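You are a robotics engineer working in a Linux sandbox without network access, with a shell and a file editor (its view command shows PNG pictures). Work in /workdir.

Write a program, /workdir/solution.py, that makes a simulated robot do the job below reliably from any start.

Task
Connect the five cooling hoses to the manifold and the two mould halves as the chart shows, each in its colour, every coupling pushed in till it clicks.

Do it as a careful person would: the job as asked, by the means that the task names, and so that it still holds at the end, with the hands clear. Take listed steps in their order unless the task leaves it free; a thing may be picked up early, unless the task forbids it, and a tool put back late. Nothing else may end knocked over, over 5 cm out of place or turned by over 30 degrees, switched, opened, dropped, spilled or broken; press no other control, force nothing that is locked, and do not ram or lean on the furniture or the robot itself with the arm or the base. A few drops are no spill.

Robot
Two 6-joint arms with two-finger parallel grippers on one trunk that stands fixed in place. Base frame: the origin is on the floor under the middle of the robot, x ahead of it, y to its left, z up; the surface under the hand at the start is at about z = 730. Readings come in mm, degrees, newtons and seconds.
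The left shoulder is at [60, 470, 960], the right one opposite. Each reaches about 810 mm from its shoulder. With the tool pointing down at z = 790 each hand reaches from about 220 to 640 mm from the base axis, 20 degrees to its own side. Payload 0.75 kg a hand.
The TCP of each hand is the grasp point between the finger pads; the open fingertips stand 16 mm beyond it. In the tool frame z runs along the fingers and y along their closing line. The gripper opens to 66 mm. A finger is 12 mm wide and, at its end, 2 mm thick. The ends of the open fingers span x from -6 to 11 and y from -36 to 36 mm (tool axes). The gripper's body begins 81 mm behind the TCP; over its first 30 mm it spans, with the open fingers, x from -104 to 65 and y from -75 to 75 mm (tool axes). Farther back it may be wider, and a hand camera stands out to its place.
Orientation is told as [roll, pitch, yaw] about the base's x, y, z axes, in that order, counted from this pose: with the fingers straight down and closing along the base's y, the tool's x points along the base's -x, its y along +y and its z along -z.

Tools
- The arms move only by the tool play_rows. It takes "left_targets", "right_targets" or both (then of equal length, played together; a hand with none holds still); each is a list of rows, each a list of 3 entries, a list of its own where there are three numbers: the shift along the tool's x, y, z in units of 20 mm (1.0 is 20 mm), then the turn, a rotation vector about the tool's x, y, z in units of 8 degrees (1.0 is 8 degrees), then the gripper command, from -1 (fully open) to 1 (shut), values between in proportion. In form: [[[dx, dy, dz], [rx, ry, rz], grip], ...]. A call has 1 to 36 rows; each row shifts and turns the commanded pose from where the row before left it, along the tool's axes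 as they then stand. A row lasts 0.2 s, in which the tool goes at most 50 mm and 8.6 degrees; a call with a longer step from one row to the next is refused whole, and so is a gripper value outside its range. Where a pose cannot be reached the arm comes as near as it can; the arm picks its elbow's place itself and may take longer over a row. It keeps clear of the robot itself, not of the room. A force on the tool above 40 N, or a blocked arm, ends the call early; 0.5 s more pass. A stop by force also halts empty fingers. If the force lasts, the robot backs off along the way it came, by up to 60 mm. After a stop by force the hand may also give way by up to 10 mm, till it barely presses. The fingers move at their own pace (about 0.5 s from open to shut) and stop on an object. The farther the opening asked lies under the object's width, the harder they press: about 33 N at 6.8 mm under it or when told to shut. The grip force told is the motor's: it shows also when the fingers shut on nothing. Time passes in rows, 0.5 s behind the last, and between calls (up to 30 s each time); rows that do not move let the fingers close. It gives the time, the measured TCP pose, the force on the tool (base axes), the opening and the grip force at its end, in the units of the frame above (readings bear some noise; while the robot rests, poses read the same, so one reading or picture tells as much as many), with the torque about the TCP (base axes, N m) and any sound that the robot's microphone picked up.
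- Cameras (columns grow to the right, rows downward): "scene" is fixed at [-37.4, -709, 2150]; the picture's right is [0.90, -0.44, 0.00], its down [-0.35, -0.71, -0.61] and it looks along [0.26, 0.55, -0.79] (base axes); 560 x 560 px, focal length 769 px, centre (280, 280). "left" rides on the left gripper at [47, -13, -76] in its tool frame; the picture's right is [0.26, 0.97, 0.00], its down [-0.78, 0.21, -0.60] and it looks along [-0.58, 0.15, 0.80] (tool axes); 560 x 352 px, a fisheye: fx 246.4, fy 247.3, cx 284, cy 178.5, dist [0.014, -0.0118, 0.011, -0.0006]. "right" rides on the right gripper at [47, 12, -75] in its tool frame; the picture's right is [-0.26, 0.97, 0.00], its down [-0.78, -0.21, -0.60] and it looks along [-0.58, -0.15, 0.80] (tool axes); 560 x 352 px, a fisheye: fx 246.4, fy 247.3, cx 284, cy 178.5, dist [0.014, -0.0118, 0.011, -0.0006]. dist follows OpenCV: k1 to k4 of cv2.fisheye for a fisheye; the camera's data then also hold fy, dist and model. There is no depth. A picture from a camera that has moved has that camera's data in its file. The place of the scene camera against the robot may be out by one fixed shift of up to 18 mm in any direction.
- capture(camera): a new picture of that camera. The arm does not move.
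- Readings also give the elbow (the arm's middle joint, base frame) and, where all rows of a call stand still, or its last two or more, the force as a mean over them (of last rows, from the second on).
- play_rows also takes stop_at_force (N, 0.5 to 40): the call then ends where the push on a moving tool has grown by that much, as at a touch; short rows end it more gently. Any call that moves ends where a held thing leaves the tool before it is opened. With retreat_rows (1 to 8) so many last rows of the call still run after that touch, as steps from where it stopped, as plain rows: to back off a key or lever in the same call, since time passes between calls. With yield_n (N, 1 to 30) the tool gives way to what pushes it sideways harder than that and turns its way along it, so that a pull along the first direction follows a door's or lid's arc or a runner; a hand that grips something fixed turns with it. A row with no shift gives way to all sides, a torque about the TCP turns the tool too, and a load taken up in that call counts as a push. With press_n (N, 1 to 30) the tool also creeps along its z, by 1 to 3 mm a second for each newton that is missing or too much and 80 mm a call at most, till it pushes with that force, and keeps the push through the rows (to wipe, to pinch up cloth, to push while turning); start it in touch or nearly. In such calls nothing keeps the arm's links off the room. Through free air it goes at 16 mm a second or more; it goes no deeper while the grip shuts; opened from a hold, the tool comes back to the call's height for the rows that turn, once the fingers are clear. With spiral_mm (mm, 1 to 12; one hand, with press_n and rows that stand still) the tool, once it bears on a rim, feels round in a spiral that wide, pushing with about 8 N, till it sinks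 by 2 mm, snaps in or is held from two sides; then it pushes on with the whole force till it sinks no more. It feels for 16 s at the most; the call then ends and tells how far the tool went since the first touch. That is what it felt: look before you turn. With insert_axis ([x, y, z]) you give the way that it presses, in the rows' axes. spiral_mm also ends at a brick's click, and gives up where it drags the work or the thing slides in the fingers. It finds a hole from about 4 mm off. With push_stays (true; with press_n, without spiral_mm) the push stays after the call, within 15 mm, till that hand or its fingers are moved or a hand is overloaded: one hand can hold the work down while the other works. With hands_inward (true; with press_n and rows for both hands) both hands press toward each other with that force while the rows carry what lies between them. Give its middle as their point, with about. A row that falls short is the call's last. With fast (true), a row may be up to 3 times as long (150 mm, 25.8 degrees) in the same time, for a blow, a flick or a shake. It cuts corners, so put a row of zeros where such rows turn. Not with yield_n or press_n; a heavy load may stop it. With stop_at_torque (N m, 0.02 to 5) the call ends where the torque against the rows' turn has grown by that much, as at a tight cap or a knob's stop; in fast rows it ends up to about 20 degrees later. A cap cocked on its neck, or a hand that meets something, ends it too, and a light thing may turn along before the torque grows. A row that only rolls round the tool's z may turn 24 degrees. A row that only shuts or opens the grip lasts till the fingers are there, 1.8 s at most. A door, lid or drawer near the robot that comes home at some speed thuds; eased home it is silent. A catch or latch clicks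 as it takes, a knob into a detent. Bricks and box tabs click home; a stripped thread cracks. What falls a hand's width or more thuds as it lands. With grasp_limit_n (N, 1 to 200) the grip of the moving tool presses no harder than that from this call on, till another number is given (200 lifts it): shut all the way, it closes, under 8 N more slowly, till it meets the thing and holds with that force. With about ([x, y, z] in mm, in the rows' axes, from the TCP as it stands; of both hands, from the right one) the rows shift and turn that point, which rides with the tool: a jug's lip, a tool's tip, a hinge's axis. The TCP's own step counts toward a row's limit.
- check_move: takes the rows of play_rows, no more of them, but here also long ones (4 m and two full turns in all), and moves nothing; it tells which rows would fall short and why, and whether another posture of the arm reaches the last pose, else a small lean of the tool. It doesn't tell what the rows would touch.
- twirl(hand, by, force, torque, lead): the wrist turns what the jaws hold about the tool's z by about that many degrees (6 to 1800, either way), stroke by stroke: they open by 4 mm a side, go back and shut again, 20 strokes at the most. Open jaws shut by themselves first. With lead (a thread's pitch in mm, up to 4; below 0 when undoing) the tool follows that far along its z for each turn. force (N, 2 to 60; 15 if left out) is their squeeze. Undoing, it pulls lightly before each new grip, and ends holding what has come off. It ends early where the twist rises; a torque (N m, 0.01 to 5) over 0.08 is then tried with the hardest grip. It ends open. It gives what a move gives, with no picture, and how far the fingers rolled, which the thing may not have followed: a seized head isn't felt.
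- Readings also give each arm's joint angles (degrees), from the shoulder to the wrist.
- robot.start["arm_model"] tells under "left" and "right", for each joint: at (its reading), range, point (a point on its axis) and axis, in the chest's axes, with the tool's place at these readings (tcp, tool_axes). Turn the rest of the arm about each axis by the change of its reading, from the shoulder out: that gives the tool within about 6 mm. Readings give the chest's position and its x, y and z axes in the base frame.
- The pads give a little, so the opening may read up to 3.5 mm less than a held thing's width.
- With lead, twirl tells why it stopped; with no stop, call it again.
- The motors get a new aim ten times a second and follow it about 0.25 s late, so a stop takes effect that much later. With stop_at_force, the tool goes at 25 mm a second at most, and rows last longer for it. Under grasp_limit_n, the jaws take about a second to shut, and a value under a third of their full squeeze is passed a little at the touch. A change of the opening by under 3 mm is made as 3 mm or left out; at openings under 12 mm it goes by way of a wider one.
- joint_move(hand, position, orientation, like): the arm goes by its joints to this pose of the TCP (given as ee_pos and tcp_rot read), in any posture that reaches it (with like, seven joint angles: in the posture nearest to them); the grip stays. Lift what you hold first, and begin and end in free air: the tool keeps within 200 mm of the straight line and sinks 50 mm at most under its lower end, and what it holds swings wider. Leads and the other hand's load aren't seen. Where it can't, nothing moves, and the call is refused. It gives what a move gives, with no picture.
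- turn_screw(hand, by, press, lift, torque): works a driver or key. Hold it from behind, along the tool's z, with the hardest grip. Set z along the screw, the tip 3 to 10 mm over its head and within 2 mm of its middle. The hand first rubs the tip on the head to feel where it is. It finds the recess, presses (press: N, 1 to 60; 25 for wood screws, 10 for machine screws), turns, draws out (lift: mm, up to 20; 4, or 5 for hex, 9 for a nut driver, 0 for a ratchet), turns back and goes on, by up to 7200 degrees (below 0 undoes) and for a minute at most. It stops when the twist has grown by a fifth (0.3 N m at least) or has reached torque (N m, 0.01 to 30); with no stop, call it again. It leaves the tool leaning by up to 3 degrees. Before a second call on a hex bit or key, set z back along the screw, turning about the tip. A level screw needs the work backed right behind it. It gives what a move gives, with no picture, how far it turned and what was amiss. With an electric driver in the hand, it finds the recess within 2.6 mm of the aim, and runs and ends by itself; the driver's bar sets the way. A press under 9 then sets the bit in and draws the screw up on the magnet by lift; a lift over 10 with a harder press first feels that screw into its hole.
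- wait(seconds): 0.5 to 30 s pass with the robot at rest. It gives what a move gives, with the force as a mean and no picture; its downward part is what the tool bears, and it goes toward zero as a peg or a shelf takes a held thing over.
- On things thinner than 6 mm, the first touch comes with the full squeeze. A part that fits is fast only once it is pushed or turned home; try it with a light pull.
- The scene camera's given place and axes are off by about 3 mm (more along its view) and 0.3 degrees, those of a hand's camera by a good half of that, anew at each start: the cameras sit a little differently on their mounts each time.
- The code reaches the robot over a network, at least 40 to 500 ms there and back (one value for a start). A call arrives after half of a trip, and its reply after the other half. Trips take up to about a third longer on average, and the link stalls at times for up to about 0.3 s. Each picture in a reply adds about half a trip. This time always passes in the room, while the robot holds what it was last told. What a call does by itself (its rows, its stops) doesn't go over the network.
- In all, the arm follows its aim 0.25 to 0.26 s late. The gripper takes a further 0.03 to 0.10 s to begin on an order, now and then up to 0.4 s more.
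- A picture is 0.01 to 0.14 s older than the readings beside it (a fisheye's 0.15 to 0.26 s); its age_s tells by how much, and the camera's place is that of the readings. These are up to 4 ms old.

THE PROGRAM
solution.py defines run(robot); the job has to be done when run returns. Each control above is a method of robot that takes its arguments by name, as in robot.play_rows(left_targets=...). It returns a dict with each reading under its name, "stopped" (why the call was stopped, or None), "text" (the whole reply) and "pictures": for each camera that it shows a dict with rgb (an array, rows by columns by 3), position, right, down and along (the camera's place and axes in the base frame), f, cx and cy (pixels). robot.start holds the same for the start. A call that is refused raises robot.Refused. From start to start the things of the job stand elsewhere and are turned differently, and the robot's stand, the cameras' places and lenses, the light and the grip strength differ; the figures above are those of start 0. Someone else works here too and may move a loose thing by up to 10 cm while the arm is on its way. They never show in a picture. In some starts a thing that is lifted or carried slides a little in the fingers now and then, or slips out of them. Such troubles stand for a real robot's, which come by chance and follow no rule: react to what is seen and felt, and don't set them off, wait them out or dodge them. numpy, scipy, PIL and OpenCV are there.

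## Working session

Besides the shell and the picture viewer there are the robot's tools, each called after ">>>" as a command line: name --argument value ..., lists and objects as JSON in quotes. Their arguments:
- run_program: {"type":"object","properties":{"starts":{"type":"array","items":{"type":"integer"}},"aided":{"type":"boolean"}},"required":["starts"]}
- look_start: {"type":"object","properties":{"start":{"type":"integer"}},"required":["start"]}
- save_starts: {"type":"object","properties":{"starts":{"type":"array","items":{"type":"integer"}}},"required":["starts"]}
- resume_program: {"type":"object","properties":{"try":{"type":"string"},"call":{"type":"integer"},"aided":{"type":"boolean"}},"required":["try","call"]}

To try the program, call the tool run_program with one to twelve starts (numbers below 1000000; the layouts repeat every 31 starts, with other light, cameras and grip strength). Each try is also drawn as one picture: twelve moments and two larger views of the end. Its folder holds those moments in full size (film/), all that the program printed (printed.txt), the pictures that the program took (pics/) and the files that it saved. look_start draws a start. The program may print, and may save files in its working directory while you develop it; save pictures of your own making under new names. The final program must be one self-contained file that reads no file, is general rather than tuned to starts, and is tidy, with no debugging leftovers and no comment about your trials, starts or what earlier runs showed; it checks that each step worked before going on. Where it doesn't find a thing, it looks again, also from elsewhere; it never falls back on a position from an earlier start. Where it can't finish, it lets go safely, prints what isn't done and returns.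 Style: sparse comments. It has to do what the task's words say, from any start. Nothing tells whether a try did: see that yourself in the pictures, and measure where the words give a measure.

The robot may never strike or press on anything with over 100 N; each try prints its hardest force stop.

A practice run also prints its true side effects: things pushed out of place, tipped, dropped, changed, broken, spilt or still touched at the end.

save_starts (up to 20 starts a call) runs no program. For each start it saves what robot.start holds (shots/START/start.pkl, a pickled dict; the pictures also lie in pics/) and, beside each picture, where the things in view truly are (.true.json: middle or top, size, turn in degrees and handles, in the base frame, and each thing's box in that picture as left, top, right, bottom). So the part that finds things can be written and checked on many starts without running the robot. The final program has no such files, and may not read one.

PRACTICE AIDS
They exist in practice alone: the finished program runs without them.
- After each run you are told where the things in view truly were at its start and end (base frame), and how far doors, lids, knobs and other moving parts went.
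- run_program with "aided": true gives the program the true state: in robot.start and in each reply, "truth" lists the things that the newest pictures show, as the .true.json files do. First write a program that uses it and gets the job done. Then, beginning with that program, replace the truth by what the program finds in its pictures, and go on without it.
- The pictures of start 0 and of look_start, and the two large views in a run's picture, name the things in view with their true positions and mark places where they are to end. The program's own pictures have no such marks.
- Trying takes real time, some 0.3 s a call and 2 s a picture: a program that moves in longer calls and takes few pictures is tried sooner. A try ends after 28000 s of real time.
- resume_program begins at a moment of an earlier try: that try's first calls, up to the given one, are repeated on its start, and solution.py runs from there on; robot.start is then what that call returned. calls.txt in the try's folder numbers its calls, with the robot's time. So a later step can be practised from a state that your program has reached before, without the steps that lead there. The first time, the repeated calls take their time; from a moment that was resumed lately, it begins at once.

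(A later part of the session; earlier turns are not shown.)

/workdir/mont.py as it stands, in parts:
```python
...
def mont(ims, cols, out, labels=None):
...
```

>>> run_program --starts '[100,101,102,103,104,105,106,107,108,109,110,111]'

```text
start 100: the program ran to its end; ended at 980 s after 633 calls; force stops 0; side effects: none; picture: runs/037_start100/film.png
truly, at the start (base frame, mm): blue hose middle [284.0, 123.0, 734.0]; blue hose coupling middle [283.0, 357.0, 738.0], turned -179.0 degrees; blue hose coupling middle [289.0, -111.0, 738.0], turned 1.0 degrees; blue hose middle [324.0, 157.0, 734.0]; blue hose coupling middle [322.0, 391.0, 738.0], turned -179.0 degrees; blue hose coupling middle [329.0, -77.0, 738.0], turned 1.0 degrees; red hose middle [474.0, 124.0, 735.0]; red hose coupling middle [476.0, 358.0, 738.0], turned 180.0 degrees; red hose coupling middle [475.0, -110.0, 738.0], turned 0.0 degrees; red hose middle [383.0, 136.0, 735.0]; red hose coupling middle [393.0, 370.0, 738.0], turned 178.0 degrees; red hose coupling middle [377.0, -97.0, 738.0], turned -2.0 degrees; yellow hose middle [423.0, 150.0, 735.0]; yellow hose coupling middle [426.0, 299.0, 738.0], turned -2.0 degrees; yellow hose coupling middle [419.0, 1.0, 738.0], turned 179.0 degrees; green riser block middle [320.0, -345.0, 755.0], turned -90.0 degrees
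truly, at the end (base frame, mm): blue hose middle [376.0, 296.0, 760.0]; blue hose coupling middle [497.0, 372.0, 775.0], turned 89.0 degrees; blue hose coupling middle [497.0, 226.0, 775.0], turned 90.0 degrees; blue hose middle [378.0, 91.0, 766.0]; blue hose coupling middle [497.0, 182.0, 775.0], turned 92.0 degrees; blue hose coupling middle [497.0, 5.0, 775.0], turned 90.0 degrees; red hose middle [387.0, -4.0, 753.0]; red hose coupling middle [497.0, 94.0, 775.0], turned -92.0 degrees; red hose coupling middle [497.0, -127.0, 775.0], turned -104.0 degrees; red hose middle [395.0, 195.0, 762.0]; red hose coupling middle [497.0, 327.0, 775.0], turned 92.0 degrees; red hose coupling middle [497.0, 137.0, 775.0], turned -94.0 degrees; yellow hose middle [414.0, -60.0, 771.0]; yellow hose coupling middle [496.0, -38.0, 775.0], turned -92.0 degrees; yellow hose coupling middle [496.0, -84.0, 775.0], turned 89.0 degrees; green riser block middle [320.0, -345.0, 755.0], turned -90.0 degrees
The yellow hose clicked into socket E.
The yellow hose clicked into socket D.
The red hose clicked into socket B.
The red hose clicked into socket 3.
The red hose clicked into socket F.
The red hose clicked into socket 4.
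The blue hose clicked into socket C.
The blue hose clicked into socket 2.
The blue hose clicked into socket A.
The blue hose clicked into socket 1.
All five hoses are connected.

start 101: the program ran to its end; ended at 1306 s after 745 calls; force stops 0; side effects: none; picture: runs/037_start101/film.png
truly, at the start (base frame, mm): blue hose middle [281.0, 205.0, 734.0]; blue hose coupling middle [283.0, 440.0, 738.0], turned 180.0 degrees; blue hose coupling middle [282.0, -28.0, 738.0], turned 0.0 degrees; blue hose middle [359.0, -2.0, 734.0]; blue hose coupling middle [387.0, 231.0, 738.0], turned 171.0 degrees; blue hose coupling middle [341.0, -235.0, 738.0], turned -3.0 degrees; red hose middle [344.0, 124.0, 737.0]; red hose coupling middle [331.0, 357.0, 738.0], turned -179.0 degrees; red hose coupling middle [396.0, -102.0, 738.0], turned 10.0 degrees; red hose middle [408.0, 132.0, 735.0]; red hose coupling middle [393.0, 366.0, 738.0], turned -176.0 degrees; red hose coupling middle [425.0, -101.0, 738.0], turned 4.0 degrees; yellow hose middle [478.0, 225.0, 735.0]; yellow hose coupling middle [477.0, 374.0, 738.0], turned 0.0 degrees; yellow hose coupling middle [479.0, 76.0, 738.0], turned -179.0 degrees; green riser block middle [320.0, -345.0, 755.0], turned -90.0 degrees
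truly, at the end (base frame, mm): blue hose middle [377.0, 296.0, 758.0]; blue hose coupling middle [497.0, 372.0, 775.0], turned 90.0 degrees; blue hose coupling middle [497.0, 226.0, 775.0], turned 90.0 degrees; blue hose middle [379.0, 90.0, 756.0]; blue hose coupling middle [497.0, 182.0, 775.0], turned -36.0 degrees; blue hose coupling middle [497.0, 5.0, 775.0], turned -89.0 degrees; red hose middle [381.0, 231.0, 758.0]; red hose coupling middle [497.0, 328.0, 775.0], turned 90.0 degrees; red hose coupling middle [497.0, 138.0, 775.0], turned 90.0 degrees; red hose middle [385.0, -21.0, 754.0]; red hose coupling middle [497.0, 94.0, 774.0], turned 81.0 degrees; red hose coupling middle [497.0, -127.0, 775.0], turned 90.0 degrees; yellow hose middle [414.0, -59.0, 771.0]; yellow hose coupling middle [496.0, -38.0, 775.0], turned -88.0 degrees; yellow hose coupling middle [496.0, -84.0, 775.0], turned 91.0 degrees; green riser block middle [320.0, -345.0, 755.0], turned -90.0 degrees
The yellow hose clicked into socket E.
Setback: the hose slipped out
The yellow hose clicked into socket D.
Setback: the hose is caught
The red hose clicked into socket F.
The red hose clicked into socket 4.
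The red hose clicked into socket B.
The red hose clicked into socket 3.
The blue hose clicked into socket 2.
The blue hose clicked into socket C.
The blue hose clicked into socket A.
The blue hose clicked into socket 1.
All five hoses are connected.

start 102: the program ran to its end; ended at 1005 s after 584 calls; force stops 0; side effects: none; picture: runs/037_start102/film.png
truly, at the start (base frame, mm): blue hose middle [288.0, 224.0, 734.0]; blue hose coupling middle [296.0, 458.0, 738.0], turned 179.0 degrees; blue hose coupling middle [284.0, -10.0, 738.0], turned -1.0 degrees; blue hose middle [316.0, 151.0, 734.0]; blue hose coupling middle [354.0, 380.0, 738.0], turned 164.0 degrees; blue hose coupling middle [323.0, -82.0, 738.0], turned 6.0 degrees; red hose middle [351.0, 292.0, 740.0]; red hose coupling middle [324.0, 524.0, 738.0], turned 4.0 degrees; red hose coupling middle [393.0, 62.0, 738.0], turned -161.0 degrees; red hose middle [406.0, 105.0, 735.0]; red hose coupling middle [389.0, 339.0, 738.0], turned -176.0 degrees; red hose coupling middle [425.0, -128.0, 738.0], turned 5.0 degrees; yellow hose middle [461.0, 121.0, 735.0]; yellow hose coupling middle [476.0, 269.0, 738.0], turned -6.0 degrees; yellow hose coupling middle [447.0, -28.0, 738.0], turned 175.0 degrees; green riser block middle [320.0, -295.0, 755.0], turned -90.0 degrees
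truly, at the end (base frame, mm): blue hose middle [378.0, 140.0, 768.0]; blue hose coupling middle [497.0, 232.0, 775.0], turned 90.0 degrees; blue hose coupling middle [497.0, 55.0, 775.0], turned 90.0 degrees; blue hose middle [377.0, 345.0, 757.0]; blue hose coupling middle [497.0, 422.0, 775.0], turned 88.0 degrees; blue hose coupling middle [497.0, 276.0, 775.0], turned 90.0 degrees; red hose middle [386.0, 261.0, 758.0]; red hose coupling middle [497.0, 377.0, 775.0], turned -90.0 degrees; red hose coupling middle [497.0, 187.0, 775.0], turned -87.0 degrees; red hose middle [394.0, 60.0, 768.0]; red hose coupling middle [497.0, 145.0, 775.0], turned -87.0 degrees; red hose coupling middle [497.0, -77.0, 775.0], turned -117.0 degrees; yellow hose middle [415.0, -10.0, 765.0]; yellow hose coupling middle [497.0, 11.0, 775.0], turned 87.0 degrees; yellow hose coupling middle [497.0, -34.0, 775.0], turned 92.0 degrees; green riser block middle [320.0, -295.0, 755.0], turned -90.0 degrees
The yellow hose clicked into socket E.
The yellow hose clicked into socket D.
The red hose clicked into socket F.
The red hose clicked into socket 4.
The red hose clicked into socket 3.
Setback: the coupling sits badly in the fingers
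The red hose clicked into socket B.
The blue hose clicked into socket C.
The blue hose clicked into socket 2.
The blue hose clicked into socket A.
The blue hose clicked into socket 1.
All five hoses are connected.

start 103: the program ran to its end; ended at 1323 s after 701 calls; force stops 0; side effects: none; picture: runs/037_start103/film.png
truly, at the start (base frame, mm): blue hose middle [330.0, 156.0, 734.0]; blue hose coupling middle [340.0, 390.0, 738.0], turned 178.0 degrees; blue hose coupling middle [324.0, -78.0, 738.0], turned -2.0 degrees; blue hose middle [395.0, 93.0, 739.0]; blue hose coupling middle [469.0, 311.0, 742.0], turned 163.0 degrees; blue hose coupling middle [384.0, -136.0, 738.0], turned 8.0 degrees; red hose middle [393.0, 236.0, 735.0]; red hose coupling middle [357.0, 467.0, 738.0], turned -174.0 degrees; red hose coupling middle [428.0, 5.0, 738.0], turned 5.0 degrees; red hose middle [469.0, 54.0, 735.0]; red hose coupling middle [447.0, 287.0, 738.0], turned -174.0 degrees; red hose coupling middle [499.0, -178.0, 738.0], turned 8.0 degrees; yellow hose middle [484.0, 202.0, 735.0]; yellow hose coupling middle [490.0, 351.0, 738.0], turned 180.0 degrees; yellow hose coupling middle [480.0, 53.0, 738.0], turned -2.0 degrees; green riser block middle [370.0, -345.0, 755.0], turned -90.0 degrees
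truly, at the end (base frame, mm): blue hose middle [429.0, 92.0, 756.0]; blue hose coupling middle [547.0, 182.0, 775.0], turned 87.0 degrees; blue hose coupling middle [547.0, 5.0, 775.0], turned -91.0 degrees; blue hose middle [427.0, 295.0, 756.0]; blue hose coupling middle [547.0, 372.0, 775.0], turned 86.0 degrees; blue hose coupling middle [547.0, 226.0, 775.0], turned 101.0 degrees; red hose middle [434.0, -20.0, 759.0]; red hose coupling middle [547.0, 94.0, 775.0], turned -90.0 degrees; red hose coupling middle [547.0, -127.0, 775.0], turned -91.0 degrees; red hose middle [431.0, 229.0, 753.0]; red hose coupling middle [547.0, 328.0, 775.0], turned 80.0 degrees; red hose coupling middle [547.0, 138.0, 775.0], turned 93.0 degrees; yellow hose middle [463.0, -64.0, 773.0]; yellow hose coupling middle [547.0, -39.0, 775.0], turned -91.0 degrees; yellow hose coupling middle [547.0, -84.0, 775.0], turned -88.0 degrees; green riser block middle [370.0, -345.0, 755.0], turned -90.0 degrees
The blue hose clicked into socket A.
The blue hose clicked into socket 1.
The red hose clicked into socket B.
The red hose clicked into socket 3.
The yellow hose clicked into socket E.
Setback: the hose is caught
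The yellow hose clicked into socket D.
The blue hose clicked into socket 2.
The blue hose clicked into socket C.
The red hose clicked into socket F.
The red hose clicked into socket 4.
All five hoses are connected.

start 104: the program ran to its end; ended at 1108 s after 718 calls; force stops 0; side effects: none; picture: runs/037_start104/film.png
truly, at the start (base frame, mm): blue hose middle [236.0, 220.0, 734.0]; blue hose coupling middle [247.0, 454.0, 738.0], turned 178.0 degrees; blue hose coupling middle [228.0, -14.0, 738.0], turned -2.0 degrees; blue hose middle [275.0, 142.0, 734.0]; blue hose coupling middle [264.0, 376.0, 738.0], turned -177.0 degrees; blue hose coupling middle [289.0, -91.0, 738.0], turned 3.0 degrees; red hose middle [339.0, 166.0, 735.0]; red hose coupling middle [310.0, 397.0, 738.0], turned -179.0 degrees; red hose coupling middle [419.0, -50.0, 738.0], turned 28.0 degrees; red hose middle [374.0, 162.0, 737.0]; red hose coupling middle [416.0, 392.0, 738.0], turned 172.0 degrees; red hose coupling middle [340.0, -70.0, 738.0], turned -7.0 degrees; yellow hose middle [395.0, 219.0, 739.0]; yellow hose coupling middle [356.0, 363.0, 738.0], turned -162.0 degrees; yellow hose coupling middle [445.0, 78.0, 738.0], turned 18.0 degrees; green riser block middle [270.0, -295.0, 755.0], turned -90.0 degrees
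truly, at the end (base frame, mm): blue hose middle [328.0, 140.0, 762.0]; blue hose coupling middle [447.0, 232.0, 775.0], turned -91.0 degrees; blue hose coupling middle [447.0, 55.0, 775.0], turned -91.0 degrees; blue hose middle [327.0, 345.0, 758.0]; blue hose coupling middle [447.0, 422.0, 775.0], turned 69.0 degrees; blue hose coupling middle [447.0, 276.0, 775.0], turned -89.0 degrees; red hose middle [334.0, 35.0, 762.0]; red hose coupling middle [447.0, 144.0, 775.0], turned 90.0 degrees; red hose coupling middle [447.0, -77.0, 775.0], turned 88.0 degrees; red hose middle [331.0, 281.0, 756.0]; red hose coupling middle [447.0, 378.0, 775.0], turned 90.0 degrees; red hose coupling middle [447.0, 188.0, 774.0], turned 92.0 degrees; yellow hose middle [365.0, -10.0, 770.0]; yellow hose coupling middle [447.0, 12.0, 775.0], turned 87.0 degrees; yellow hose coupling middle [447.0, -34.0, 775.0], turned 92.0 degrees; green riser block middle [270.0, -295.0, 755.0], turned -90.0 degrees
The yellow hose clicked into socket E.
The yellow hose clicked into socket D.
The red hose clicked into socket B.
The red hose clicked into socket 3.
The red hose clicked into socket F.
The red hose clicked into socket 4.
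The blue hose clicked into socket C.
The blue hose clicked into socket 2.
The blue hose clicked into socket A.
The blue hose clicked into socket 1.
All five hoses are connected.

start 105: the program ran to its end; ended at 1336 s after 823 calls; force stops 0; side effects: none; picture: runs/037_start105/film.png
truly, at the start (base frame, mm): blue hose middle [286.0, 180.0, 734.0]; blue hose coupling middle [300.0, 413.0, 738.0], turned 177.0 degrees; blue hose coupling middle [275.0, -54.0, 738.0], turned -3.0 degrees; blue hose middle [337.0, 67.0, 734.0]; blue hose coupling middle [317.0, 300.0, 738.0], turned -175.0 degrees; blue hose coupling middle [360.0, -166.0, 738.0], turned 5.0 degrees; red hose middle [405.0, 235.0, 735.0]; red hose coupling middle [434.0, 467.0, 738.0], turned 174.0 degrees; red hose coupling middle [374.0, 3.0, 738.0], turned -8.0 degrees; red hose middle [415.0, -5.0, 736.0]; red hose coupling middle [357.0, 221.0, 738.0], turned -145.0 degrees; red hose coupling middle [452.0, -236.0, 738.0], turned 6.0 degrees; yellow hose middle [451.0, 160.0, 735.0]; yellow hose coupling middle [449.0, 309.0, 738.0], turned 0.0 degrees; yellow hose coupling middle [452.0, 11.0, 738.0], turned -179.0 degrees; green riser block middle [320.0, -345.0, 755.0], turned -90.0 degrees
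truly, at the end (base frame, mm): blue hose middle [376.0, 88.0, 766.0]; blue hose coupling middle [497.0, 182.0, 775.0], turned 88.0 degrees; blue hose coupling middle [492.0, 4.0, 775.0], turned 93.0 degrees; blue hose middle [378.0, 295.0, 754.0]; blue hose coupling middle [497.0, 372.0, 775.0], turned 89.0 degrees; blue hose coupling middle [497.0, 226.0, 775.0], turned 94.0 degrees; red hose middle [385.0, 212.0, 760.0]; red hose coupling middle [497.0, 328.0, 775.0], turned -87.0 degrees; red hose coupling middle [496.0, 137.0, 775.0], turned 89.0 degrees; red hose middle [393.0, 10.0, 769.0]; red hose coupling middle [497.0, 95.0, 774.0], turned -93.0 degrees; red hose coupling middle [497.0, -127.0, 775.0], turned -91.0 degrees; yellow hose middle [414.0, -63.0, 766.0]; yellow hose coupling middle [497.0, -39.0, 775.0], turned 88.0 degrees; yellow hose coupling middle [496.0, -84.0, 775.0], turned 93.0 degrees; green riser block middle [320.0, -345.0, 755.0], turned -90.0 degrees
The blue hose clicked into socket A.
The blue hose clicked into socket 1.
The yellow hose clicked into socket E.
The yellow hose clicked into socket D.
The red hose clicked into socket F.
The red hose clicked into socket 4.
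The red hose clicked into socket 3.
The red hose clicked into socket B.
Setback: the coupling did not click
The blue hose clicked into socket 2.
Not done: no blue hose is seen to be home in socket C.

start 106: the program ran to its end; ended at 1195 s after 665 calls; force stops 0; side effects: none; picture: runs/037_start106/film.png
truly, at the start (base frame, mm): blue hose middle [233.0, 139.0, 734.0]; blue hose coupling middle [239.0, 373.0, 738.0], turned 179.0 degrees; blue hose coupling middle [230.0, -95.0, 738.0], turned -1.0 degrees; blue hose middle [290.0, 103.0, 734.0]; blue hose coupling middle [288.0, 337.0, 738.0], turned -179.0 degrees; blue hose coupling middle [294.0, -131.0, 738.0], turned 1.0 degrees; red hose middle [412.0, 243.0, 737.0]; red hose coupling middle [418.0, 476.0, 738.0], turned 174.0 degrees; red hose coupling middle [446.0, 13.0, 738.0], turned 9.0 degrees; red hose middle [420.0, 65.0, 735.0]; red hose coupling middle [426.0, 298.0, 738.0], turned -176.0 degrees; red hose coupling middle [390.0, -167.0, 738.0], turned -8.0 degrees; yellow hose middle [368.0, 238.0, 735.0]; yellow hose coupling middle [347.0, 385.0, 738.0], turned -168.0 degrees; yellow hose coupling middle [384.0, 89.0, 738.0], turned 5.0 degrees; red retainer plate middle [360.0, -418.0, 735.0], turned -90.0 degrees
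truly, at the end (base frame, mm): blue hose middle [326.0, 346.0, 762.0]; blue hose coupling middle [447.0, 422.0, 775.0], turned 89.0 degrees; blue hose coupling middle [447.0, 276.0, 775.0], turned -88.0 degrees; blue hose middle [328.0, 140.0, 763.0]; blue hose coupling middle [447.0, 232.0, 775.0], turned 96.0 degrees; blue hose coupling middle [447.0, 55.0, 775.0], turned -91.0 degrees; red hose middle [345.0, 246.0, 761.0]; red hose coupling middle [447.0, 377.0, 775.0], turned 90.0 degrees; red hose coupling middle [447.0, 187.0, 775.0], turned 96.0 degrees; red hose middle [338.0, 47.0, 754.0]; red hose coupling middle [447.0, 145.0, 775.0], turned -92.0 degrees; red hose coupling middle [447.0, -77.0, 775.0], turned -91.0 degrees; yellow hose middle [365.0, -11.0, 770.0]; yellow hose coupling middle [447.0, 11.0, 775.0], turned 27.0 degrees; yellow hose coupling middle [447.0, -33.0, 775.0], turned 91.0 degrees; green riser block middle [270.0, -295.0, 755.0], turned -90.0 degrees
The yellow hose clicked into socket E.
The yellow hose clicked into socket D.
The red hose clicked into socket B.
Setback: the fingers came down on something
The red hose clicked into socket 3.
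The red hose clicked into socket F.
The red hose clicked into socket 4.
The blue hose clicked into socket 2.
The blue hose clicked into socket C.
The blue hose clicked into socket A.
The blue hose clicked into socket 1.
All five hoses are connected.

start 107: the program ran to its end; ended at 1066 s after 583 calls; force stops 0; side effects: none; picture: runs/037_start107/film.png
truly, at the start (base frame, mm): blue hose middle [330.0, 235.0, 734.0]; blue hose coupling middle [372.0, 465.0, 738.0], turned 172.0 degrees; blue hose coupling middle [293.0, 5.0, 738.0], turned -1.0 degrees; blue hose middle [318.0, 57.0, 736.0]; blue hose coupling middle [324.0, 291.0, 738.0], turned -162.0 degrees; blue hose coupling middle [302.0, -176.0, 738.0], turned -4.0 degrees; red hose middle [374.0, 171.0, 735.0]; red hose coupling middle [405.0, 403.0, 738.0], turned -11.0 degrees; red hose coupling middle [353.0, -63.0, 738.0], turned 176.0 degrees; red hose middle [445.0, -2.0, 735.0]; red hose coupling middle [439.0, 230.0, 738.0], turned -7.0 degrees; red hose coupling middle [497.0, -228.0, 738.0], turned -160.0 degrees; yellow hose middle [368.0, 100.0, 742.0]; yellow hose coupling middle [487.0, 189.0, 738.0], turned -50.0 degrees; yellow hose coupling middle [236.0, 33.0, 736.0], turned 116.0 degrees; green riser block middle [320.0, -345.0, 755.0], turned -90.0 degrees
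truly, at the end (base frame, mm): blue hose middle [377.0, 296.0, 756.0]; blue hose coupling middle [497.0, 372.0, 775.0], turned 87.0 degrees; blue hose coupling middle [497.0, 226.0, 775.0], turned -90.0 degrees; blue hose middle [378.0, 90.0, 769.0]; blue hose coupling middle [497.0, 182.0, 775.0], turned 89.0 degrees; blue hose coupling middle [497.0, 5.0, 775.0], turned -88.0 degrees; red hose middle [388.0, 209.0, 755.0]; red hose coupling middle [497.0, 327.0, 775.0], turned -84.0 degrees; red hose coupling middle [497.0, 137.0, 775.0], turned 78.0 degrees; red hose middle [391.0, 8.0, 767.0]; red hose coupling middle [497.0, 95.0, 775.0], turned -90.0 degrees; red hose coupling middle [497.0, -126.0, 775.0], turned 88.0 degrees; yellow hose middle [415.0, -57.0, 767.0]; yellow hose coupling middle [497.0, -38.0, 775.0], turned -92.0 degrees; yellow hose coupling middle [497.0, -84.0, 775.0], turned -89.0 degrees; green riser block middle [320.0, -345.0, 755.0], turned -90.0 degrees
The yellow hose clicked into socket E.
The yellow hose clicked into socket D.
The red hose clicked into socket F.
The red hose clicked into socket 4.
The red hose clicked into socket B.
The red hose clicked into socket 3.
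The blue hose clicked into socket 2.
The blue hose clicked into socket C.
The blue hose clicked into socket A.
The blue hose clicked into socket 1.
All five hoses are connected.

start 108: the program ran to its end; ended at 1096 s after 670 calls; force stops 0; side effects: none; picture: runs/037_start108/film.png
truly, at the start (base frame, mm): blue hose middle [301.0, 210.0, 734.0]; blue hose coupling middle [314.0, 444.0, 738.0], turned 177.0 degrees; blue hose coupling middle [291.0, -24.0, 738.0], turned -3.0 degrees; blue hose middle [367.0, 5.0, 734.0]; blue hose coupling middle [340.0, 237.0, 738.0], turned -175.0 degrees; blue hose coupling middle [398.0, -227.0, 738.0], turned 7.0 degrees; red hose middle [450.0, 269.0, 782.0]; red hose coupling middle [342.0, 467.0, 738.0], turned -153.0 degrees; red hose coupling middle [587.0, 91.0, 820.0], turned 40.0 degrees; red hose middle [446.0, 147.0, 735.0]; red hose coupling middle [446.0, 381.0, 738.0], turned -180.0 degrees; red hose coupling middle [449.0, -87.0, 738.0], turned 1.0 degrees; yellow hose middle [425.0, 154.0, 735.0]; yellow hose coupling middle [427.0, 303.0, 738.0], turned 179.0 degrees; yellow hose coupling middle [422.0, 5.0, 738.0], turned -1.0 degrees; green riser block middle [320.0, -345.0, 755.0], turned -90.0 degrees
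truly, at the end (base frame, mm): blue hose middle [377.0, 296.0, 759.0]; blue hose coupling middle [497.0, 372.0, 775.0], turned 88.0 degrees; blue hose coupling middle [497.0, 226.0, 775.0], turned 89.0 degrees; blue hose middle [380.0, 91.0, 753.0]; blue hose coupling middle [497.0, 182.0, 775.0], turned 86.0 degrees; blue hose coupling middle [497.0, 5.0, 774.0], turned -92.0 degrees; red hose middle [384.0, -15.0, 763.0]; red hose coupling middle [497.0, 94.0, 775.0], turned 89.0 degrees; red hose coupling middle [497.0, -127.0, 775.0], turned 89.0 degrees; red hose middle [381.0, 229.0, 757.0]; red hose coupling middle [497.0, 328.0, 774.0], turned 84.0 degrees; red hose coupling middle [497.0, 138.0, 775.0], turned 95.0 degrees; yellow hose middle [415.0, -59.0, 771.0]; yellow hose coupling middle [497.0, -38.0, 775.0], turned 88.0 degrees; yellow hose coupling middle [496.0, -84.0, 775.0], turned 92.0 degrees; green riser block middle [320.0, -345.0, 755.0], turned -90.0 degrees
The red hose clicked into socket B.
The red hose clicked into socket 3.
The yellow hose clicked into socket E.
Setback: the coupling did not click
The yellow hose clicked into socket D.
The blue hose clicked into socket 2.
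The blue hose clicked into socket C.
The red hose clicked into socket F.
The red hose clicked into socket 4.
The blue hose clicked into socket A.
The blue hose clicked into socket 1.
All five hoses are connected.

start 109: the program ran to its end; ended at 1066 s after 621 calls; force stops 0; side effects: none; picture: runs/037_start109/film.png
truly, at the start (base frame, mm): blue hose middle [308.0, 210.0, 734.0]; blue hose coupling middle [322.0, 444.0, 738.0], turned 177.0 degrees; blue hose coupling middle [295.0, -23.0, 738.0], turned -3.0 degrees; blue hose middle [322.0, 96.0, 734.0]; blue hose coupling middle [342.0, 330.0, 738.0], turned 175.0 degrees; blue hose coupling middle [304.0, -137.0, 738.0], turned -5.0 degrees; red hose middle [397.0, 251.0, 735.0]; red hose coupling middle [445.0, 480.0, 738.0], turned 170.0 degrees; red hose coupling middle [350.0, 22.0, 738.0], turned -11.0 degrees; red hose middle [434.0, -37.0, 735.0]; red hose coupling middle [495.0, 183.0, 738.0], turned 159.0 degrees; red hose coupling middle [474.0, -249.0, 738.0], turned 36.0 degrees; yellow hose middle [432.0, 256.0, 738.0]; yellow hose coupling middle [394.0, 399.0, 738.0], turned 16.0 degrees; yellow hose coupling middle [451.0, 108.0, 738.0], turned -174.0 degrees; green riser block middle [320.0, -295.0, 755.0], turned -90.0 degrees
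truly, at the end (base frame, mm): blue hose middle [377.0, 346.0, 757.0]; blue hose coupling middle [497.0, 422.0, 775.0], turned 89.0 degrees; blue hose coupling middle [497.0, 276.0, 775.0], turned 90.0 degrees; blue hose middle [379.0, 137.0, 760.0]; blue hose coupling middle [497.0, 232.0, 775.0], turned 91.0 degrees; blue hose coupling middle [496.0, 55.0, 775.0], turned 91.0 degrees; red hose middle [381.0, 280.0, 754.0]; red hose coupling middle [497.0, 378.0, 775.0], turned 88.0 degrees; red hose coupling middle [497.0, 188.0, 774.0], turned 98.0 degrees; red hose middle [384.0, 31.0, 757.0]; red hose coupling middle [497.0, 144.0, 774.0], turned 84.0 degrees; red hose coupling middle [497.0, -77.0, 775.0], turned 90.0 degrees; yellow hose middle [414.0, -8.0, 773.0]; yellow hose coupling middle [497.0, 11.0, 775.0], turned -91.0 degrees; yellow hose coupling middle [497.0, -34.0, 775.0], turned -88.0 degrees; green riser block middle [320.0, -295.0, 755.0], turned -90.0 degrees
The yellow hose clicked into socket E.
The yellow hose clicked into socket D.
The red hose clicked into socket B.
The red hose clicked into socket 3.
The red hose clicked into socket F.
The red hose clicked into socket 4.
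The blue hose clicked into socket C.
The blue hose clicked into socket 2.
The blue hose clicked into socket A.
The blue hose clicked into socket 1.
All five hoses are connected.

start 110: the program ran to its end; ended at 1389 s after 906 calls; force stops 0; side effects: ch red3 a on the floor; ch red3 b on the floor; picture: runs/037_start110/film.png
truly, at the start (base frame, mm): blue hose middle [306.0, 308.0, 734.0]; blue hose coupling middle [328.0, 540.0, 738.0], turned 176.0 degrees; blue hose coupling middle [275.0, 76.0, 738.0], turned -10.0 degrees; blue hose middle [315.0, 75.0, 740.0]; blue hose coupling middle [318.0, 309.0, 738.0], turned -9.0 degrees; blue hose coupling middle [315.0, -159.0, 738.0], turned -180.0 degrees; red hose middle [335.0, 236.0, 734.0]; red hose coupling middle [373.0, 464.0, 738.0], turned 161.0 degrees; red hose coupling middle [355.0, 6.0, 738.0], turned 17.0 degrees; red hose middle [354.0, 152.0, 737.0]; red hose coupling middle [419.0, 375.0, 738.0], turned 171.0 degrees; red hose coupling middle [263.0, -63.0, 738.0], turned -25.0 degrees; yellow hose middle [463.0, 116.0, 735.0]; yellow hose coupling middle [467.0, 265.0, 738.0], turned -2.0 degrees; yellow hose coupling middle [458.0, -33.0, 738.0], turned 179.0 degrees; green riser block middle [320.0, -295.0, 755.0], turned -90.0 degrees
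truly, at the end (base frame, mm): blue hose middle [380.0, 141.0, 754.0]; blue hose coupling middle [497.0, 232.0, 775.0], turned 87.0 degrees; blue hose coupling middle [497.0, 55.0, 775.0], turned 91.0 degrees; blue hose middle [377.0, 344.0, 757.0]; blue hose coupling middle [497.0, 422.0, 775.0], turned -89.0 degrees; blue hose coupling middle [497.0, 276.0, 775.0], turned -89.0 degrees; red hose middle [384.0, 32.0, 762.0]; red hose coupling middle [497.0, 144.0, 775.0], turned 88.0 degrees; red hose coupling middle [497.0, -77.0, 775.0], turned 90.0 degrees; red hose middle [127.0, 428.0, 5.0]; red hose coupling middle [219.0, 642.0, 9.0], turned 157.0 degrees; yellow hose middle [414.0, -10.0, 769.0]; yellow hose coupling middle [497.0, 12.0, 775.0], turned -84.0 degrees; yellow hose coupling middle [497.0, -33.0, 775.0], turned 92.0 degrees; green riser block middle [410.0, -295.0, 755.0], turned -90.0 degrees; green riser block middle [320.0, -295.0, 755.0], turned -90.0 degrees
The yellow hose clicked into socket E.
The yellow hose clicked into socket D.
The blue hose clicked into socket C.
The blue hose clicked into socket 2.
The blue hose clicked into socket A.
The blue hose clicked into socket 1.
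The red hose clicked into socket F.
The red hose clicked into socket 4.
Not done: no red hose is seen to be home in socket B.
Not done: no red hose is seen to be home in socket 3.

start 111: the program ran to its end; ended at 1321 s after 737 calls; force stops 0; side effects: none; picture: runs/037_start111/film.png
truly, at the start (base frame, mm): blue hose middle [279.0, 146.0, 734.0]; blue hose coupling middle [286.0, 380.0, 738.0], turned 179.0 degrees; blue hose coupling middle [274.0, -87.0, 738.0], turned -1.0 degrees; blue hose middle [319.0, 7.0, 734.0]; blue hose coupling middle [319.0, 241.0, 738.0], turned -180.0 degrees; blue hose coupling middle [322.0, -227.0, 738.0], turned 0.0 degrees; red hose middle [387.0, 227.0, 737.0]; red hose coupling middle [438.0, 456.0, 738.0], turned 169.0 degrees; red hose coupling middle [336.0, -1.0, 738.0], turned -16.0 degrees; red hose middle [357.0, 217.0, 735.0]; red hose coupling middle [361.0, 449.0, 738.0], turned 170.0 degrees; red hose coupling middle [404.0, -10.0, 738.0], turned 17.0 degrees; yellow hose middle [437.0, 164.0, 735.0]; yellow hose coupling middle [429.0, 313.0, 738.0], turned -175.0 degrees; yellow hose coupling middle [447.0, 15.0, 738.0], turned 3.0 degrees; green riser block middle [320.0, -345.0, 755.0], turned -90.0 degrees
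truly, at the end (base frame, mm): blue hose middle [377.0, 296.0, 756.0]; blue hose coupling middle [497.0, 372.0, 775.0], turned 87.0 degrees; blue hose coupling middle [497.0, 226.0, 774.0], turned 101.0 degrees; blue hose middle [379.0, 95.0, 761.0]; blue hose coupling middle [497.0, 182.0, 774.0], turned -95.0 degrees; blue hose coupling middle [497.0, 4.0, 774.0], turned 77.0 degrees; red hose middle [382.0, -10.0, 765.0]; red hose coupling middle [497.0, 94.0, 775.0], turned -93.0 degrees; red hose coupling middle [497.0, -127.0, 774.0], turned -83.0 degrees; red hose middle [381.0, 231.0, 754.0]; red hose coupling middle [497.0, 328.0, 775.0], turned 63.0 degrees; red hose coupling middle [497.0, 138.0, 775.0], turned -92.0 degrees; yellow hose middle [415.0, -60.0, 768.0]; yellow hose coupling middle [497.0, -38.0, 775.0], turned 79.0 degrees; yellow hose coupling middle [497.0, -84.0, 775.0], turned 92.0 degrees; green riser block middle [320.0, -345.0, 755.0], turned -90.0 degrees
The yellow hose clicked into socket E.
The yellow hose clicked into socket D.
The red hose clicked into socket B.
The red hose clicked into socket 3.
The blue hose clicked into socket 2.
The blue hose clicked into socket C.
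The blue hose clicked into socket A.
The blue hose clicked into socket 1.
The red hose clicked into socket F.
The red hose clicked into socket 4.
All five hoses are connected.
```

```bash
cd /workdir; pkill -f "free -m"; sort -k2 -n /tmp/mem.log | tail -1; ls runs/037_start105 runs/037_start105/film; ls runs/037_start105/pics | head -8; ls runs/037_start105/pics | wc -l; sed -n 1,12p runs/037_start105/calls.txt; cat runs/037_start105/pics/$(ls runs/037_start105/pics | grep json | sed -n 10p) | head -40
```

```text
10:38:46 2639
runs/037_start105:
calls.txt
film
film.png
pics
printed.txt
solution.py

runs/037_start105/film:
00_0s.png
01_53s.png
02_87s.png
03_143s.png
04_220s.png
05_305s.png
06_445s.png
07_616s.png
08_847s.png
09_989s.png
10_1156s.png
11_1336s.png
000_left.json
000_left.png
000_right.json
000_right.png
000_scene.json
000_scene.png
002_left.json
002_left.png
350
1 2.6 s play_rows
2 2.7 s capture
3 4.7 s play_rows
4 4.8 s capture
5 7.6 s play_rows
6 7.7 s capture
7 7.9 s capture
8 10.7 s play_rows
9 10.8 s capture
10 11.1 s capture
11 14.2 s play_rows
12 14.3 s capture
{"position": [411.9, 354.8, 1014.9], "right": [-0.1401, 0.9812, -0.133], "down": [0.9689, 0.1636, 0.186], "along": [0.2043, -0.1027, -0.9735], "f": 246.4, "cx": 284.0, "cy": 178.5, "fy": 247.3, "dist": [0.014, -0.0118, 0.011, -0.0006], "model": "fisheye", "age_s": 0.195}
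```

View /workdir/runs/037_start110/film.png

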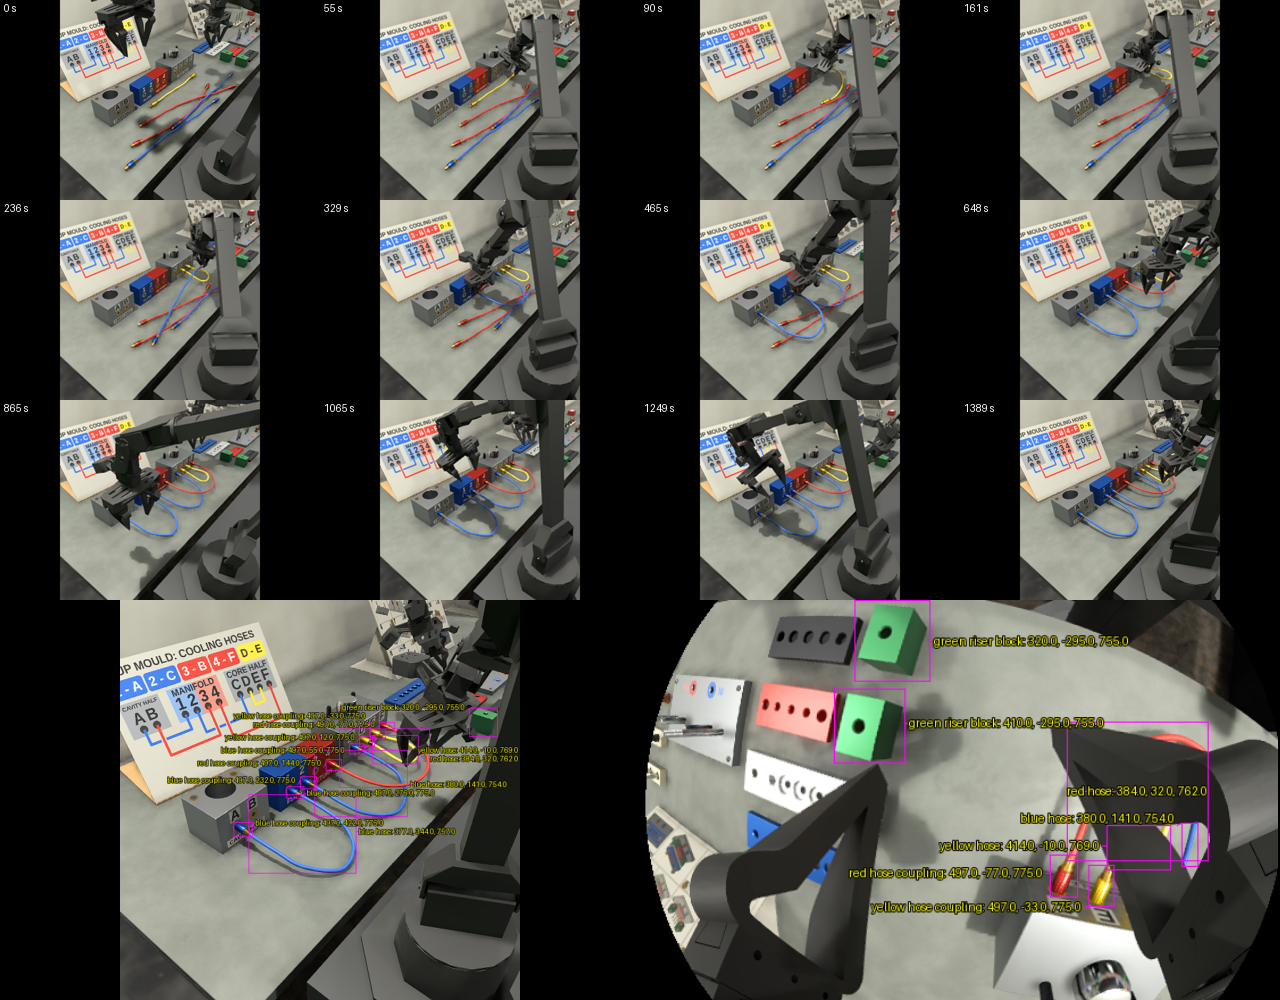

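```bash
cd /workdir && cat mont.py; cat > pics.py <<'E'
# pics.py RUN cols call,call,... | from-to
import sys,glob,cv2
from mont import mont
run,cols,spec=sys.argv[1:4]
fs=sorted(glob.glob('runs/%s/pics/*.png'%run),key=lambda f:int(f.split('/')[-1].split('_')[0]))
num=lambda f:int(f.split('/')[-1].split('_')[0])
sel=[]
for p in spec.split(','):
    a,b=(map(int,p.split('-')) if '-' in p else (int(p),int(p)))
    sel+=[f for f in fs if a<=num(f)<=b and 'scene' not in f]
k=float(sys.argv[4]) if len(sys.argv)>4 else 1
mont([cv2.resize(cv2.imread(f),None,fx=k,fy=k,interpolation=cv2.INTER_AREA) for f in sel],int(cols),'v/a.png',[f.split('/')[-1][:-4] for f in sel]); print(len(sel))
E
awk '$2>400 && $2<700 && $4=="capture"{printf "%s(%d) ", $1,$2}' runs/037_start110/calls.txt
```

```text
import sys, cv2, numpy as np
def mont(ims, cols, out, labels=None):
    h=max(i.shape[0] for i in ims); w=max(i.shape[1] for i in ims)
    rows=(len(ims)+cols-1)//cols
    M=np.zeros((rows*h,cols*w,3),np.uint8)
    for k,i in enumerate(ims):
        i=i.copy()
        if labels: cv2.putText(i,str(labels[k]),(4,18),0,0.6,(255,0,255),2)
        M[(k//cols)*h:(k//cols)*h+i.shape[0],(k%cols)*w:(k%cols)*w+i.shape[1]]=i
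    cv2.imwrite(out,M)
if __name__=='__main__':
    out=sys.argv[1]; cols=int(sys.argv[2]); sc=float(sys.argv[3])
    ims=[cv2.resize(cv2.imread(f),None,fx=sc,fy=sc,interpolation=cv2.INTER_CUBIC if sc>1 else cv2.INTER_AREA) for f in sys.argv[4:]]
    mont(ims,cols,out,[f.split('/')[-1][:-4] for f in sys.argv[4:]])
257(415) 258(416) 260(418) 261(419) 263(421) 264(422) 266(424) 267(425) 270(441) 272(442) 274(444) 289(466) 291(468) 304(490) 305(490) 307(493) 308(493) 310(496) 311(496) 313(499) 314(499) 317(513) 319(515) 334(535) 336(536) 351(563) 352(564) 354(567) 355(567) 357(570) 358(570) 360(573) 361(573) 364(586) 366(588) 381(608) 383(610) 395(630) 396(630) 398(633) 399(633) 401(636) 402(637) 404(639) 405(640) 407(648) 408(648) 410(651) 411(651) 413(654) 414(654) 416(657) 417(657) 419(667) 420(667) 422(670) 423(670) 425(673) 426(673) 428(676) 429(676) 432(686) 435(690) 438(696) 440(699) 441(699) 
```

```bash
cd /workdir && python3 pics.py 037_start110 4 257-267,304-314,351-361 .7
```

```text
8
```

View /workdir/v/a.png

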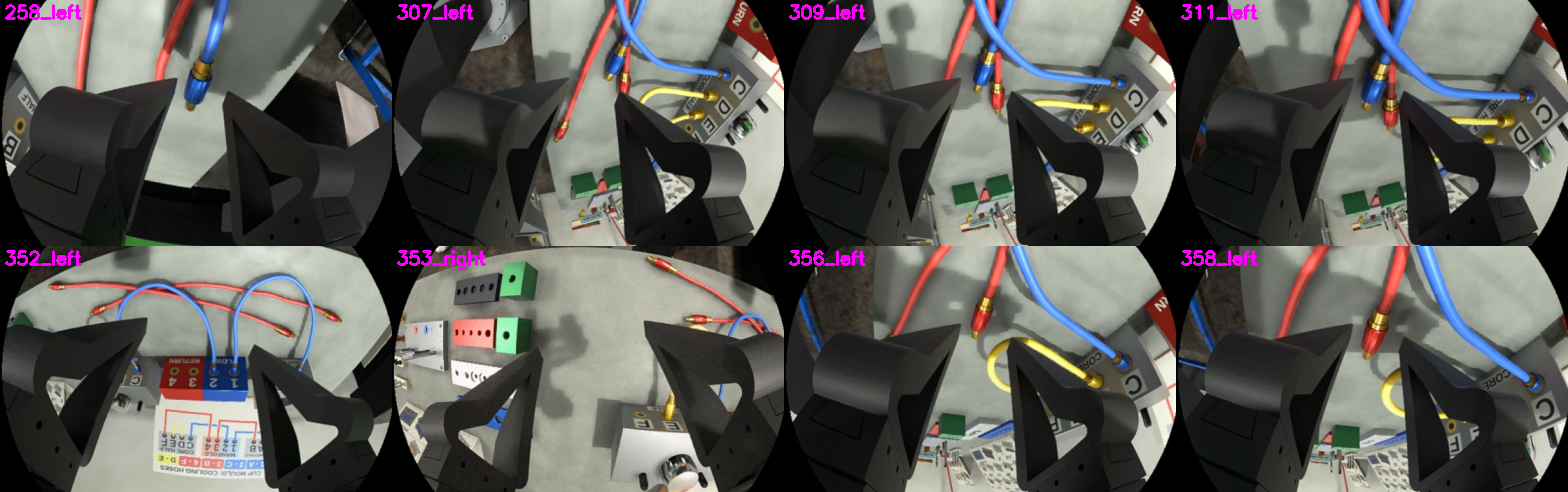

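```bash
cd /workdir && cat > pics.py <<'E'
# pics.py RUN cols call,call,... | from-to [scale]
import sys,glob,cv2
from mont import mont
run,cols,spec=sys.argv[1:4]
num=lambda f:int(f.split('/')[-1].split('_')[0])
fs=sorted([f for f in glob.glob('runs/%s/pics/*.png'%run) if num(f)>0],key=num)
calls=[int(l.split()[0]) for l in open('runs/%s/calls.txt'%run) if l.split()[-1]=='capture']
assert len(fs)==len(calls),(len(fs),len(calls))
sel=[]
for p in spec.split(','):
    a,b=(map(int,p.split('-')) if '-' in p else (int(p),int(p)))
    sel+=[(c,f) for c,f in zip(calls,fs) if a<=c<=b]
k=float(sys.argv[4]) if len(sys.argv)>4 else 1
mont([cv2.resize(cv2.imread(f),None,fx=k,fy=k,interpolation=cv2.INTER_AREA) for c,f in sel],int(cols),'v/a.png',['%d %s'%(c,f.split('_')[-1][:-4]) for c,f in sel]); print(len(sel))
E
python3 pics.py 037_start110 4 304-336,351-361 .7; ls runs/037_start110/pics/*.png | wc -l; grep -c capture runs/037_start110/calls.txt; ls runs/037_start110/pics/*.png | sed 's/.*\///' | sort -n | tr '\n' ' ' | cut -c1-1500
```

```text
20
428
425
000_left.png 000_right.png 000_scene.png 002_left.png 005_left.png 006_right.png 008_left.png 009_right.png 012_left.png 013_right.png 015_left.png 016_right.png 018_left.png 019_right.png 022_left.png 023_right.png 026_left.png 027_right.png 029_left.png 030_right.png 034_left.png 036_left.png 055_left.png 057_left.png 060_left.png 076_left.png 077_right.png 080_left.png 081_right.png 083_left.png 084_right.png 087_left.png 088_right.png 092_left.png 094_left.png 096_left.png 116_left.png 118_left.png 136_left.png 137_right.png 139_left.png 140_right.png 143_left.png 144_right.png 146_left.png 147_right.png 151_left.png 153_left.png 155_left.png 174_left.png 176_left.png 178_left.png 193_left.png 194_right.png 196_left.png 197_right.png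 199_left.png 200_right.png 203_left.png 204_right.png 208_left.png 210_left.png 226_left.png 228_left.png 242_left.png 243_right.png 245_left.png 246_right.png 248_left.png 249_right.png 252_left.png 253_right.png 256_left.png 258_left.png 276_left.png 278_left.png 293_left.png 294_right.png 296_left.png 297_right.png 299_left.png 300_right.png 302_left.png 303_right.png 307_left.png 309_left.png 311_left.png 327_left.png 329_left.png 343_left.png 344_right.png 346_left.png 347_right.png 349_left.png 350_right.png 352_left.png 353_right.png 356_left.png 358_left.png 374_left.png 376_left.png 392_left.png 393_right.png 395_left.png 396_right.png 398_left.png 399_right.png 401_left.png 402_right.png 406_left.png 408_left.png 423_left.png 425_le
```

View /workdir/v/a.png

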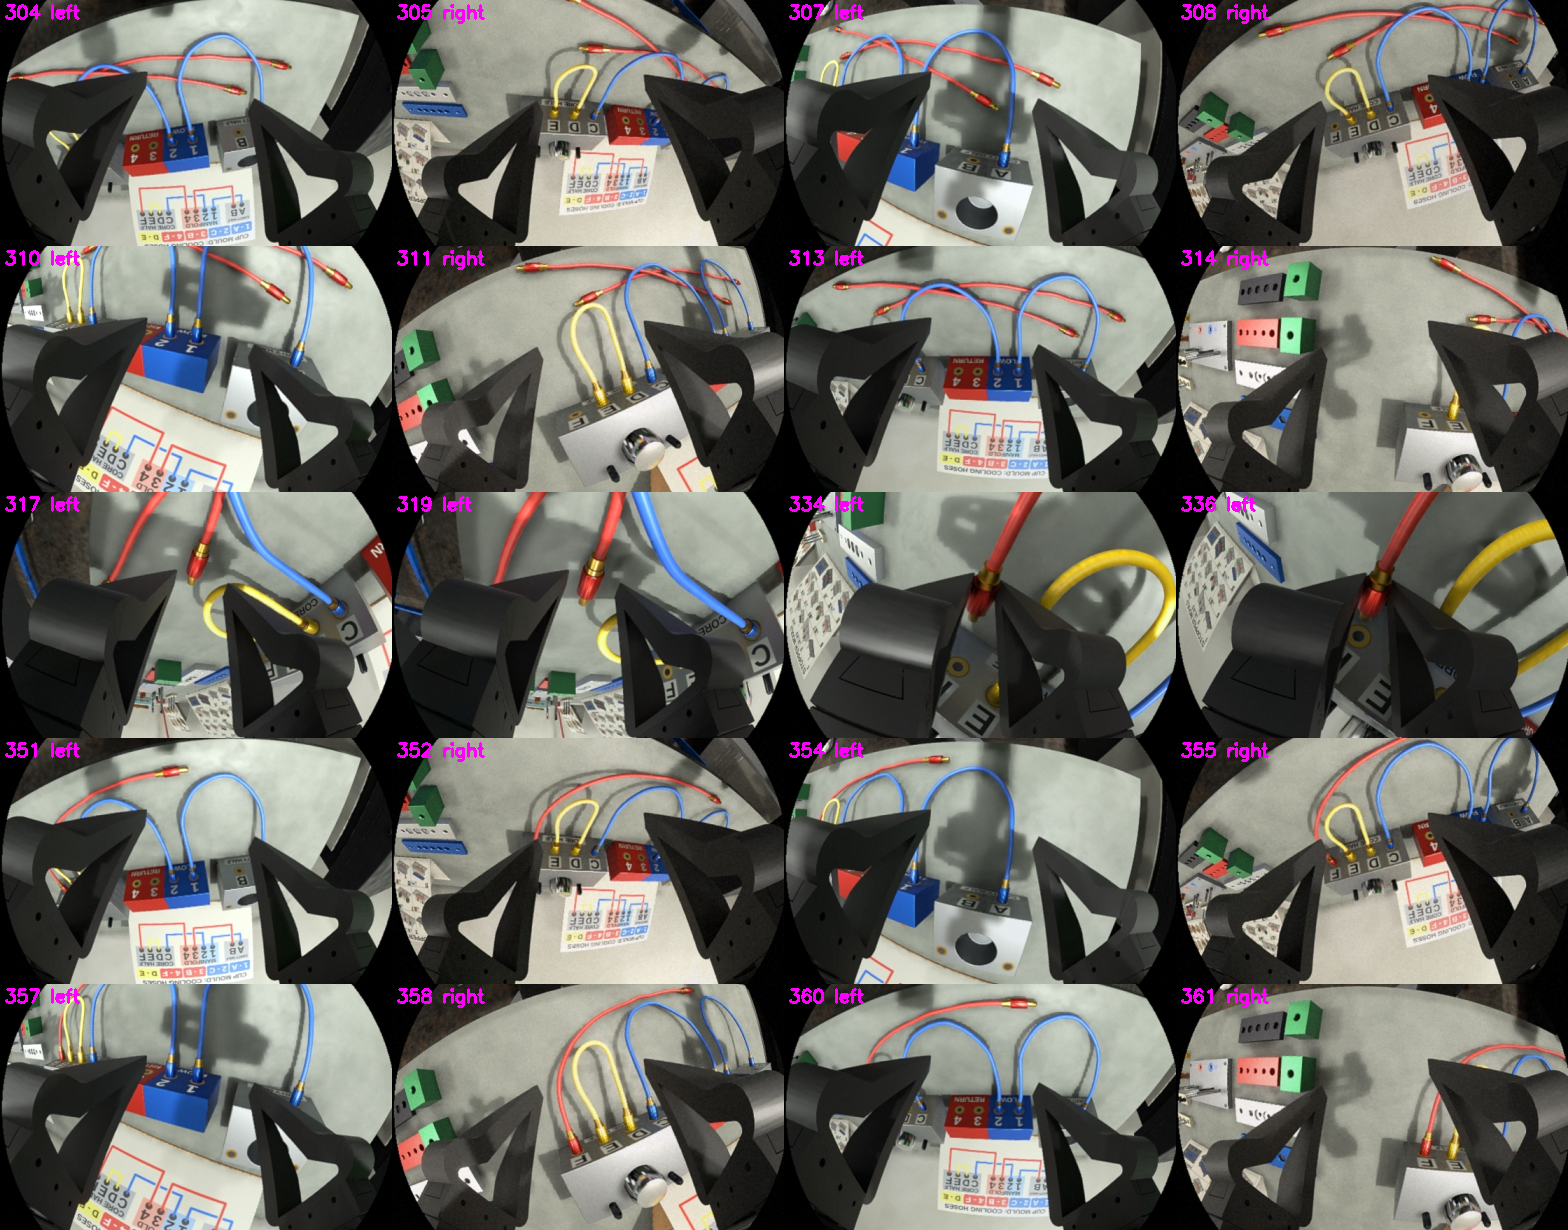

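>>> save_starts --starts '[105,110,101,103,108,102]'

```text
shots/105: start.pkl, pics/000_scene.true.json, pics/000_right.true.json, pics/000_left.true.json
shots/110: start.pkl, pics/000_scene.true.json, pics/000_right.true.json, pics/000_left.true.json
shots/101: start.pkl, pics/000_scene.true.json, pics/000_right.true.json, pics/000_left.true.json
shots/103: start.pkl, pics/000_scene.true.json, pics/000_right.true.json, pics/000_left.true.json
shots/108: start.pkl, pics/000_scene.true.json, pics/000_right.true.json, pics/000_left.true.json
shots/102: start.pkl, pics/000_scene.true.json, pics/000_right.true.json, pics/000_left.true.json
```

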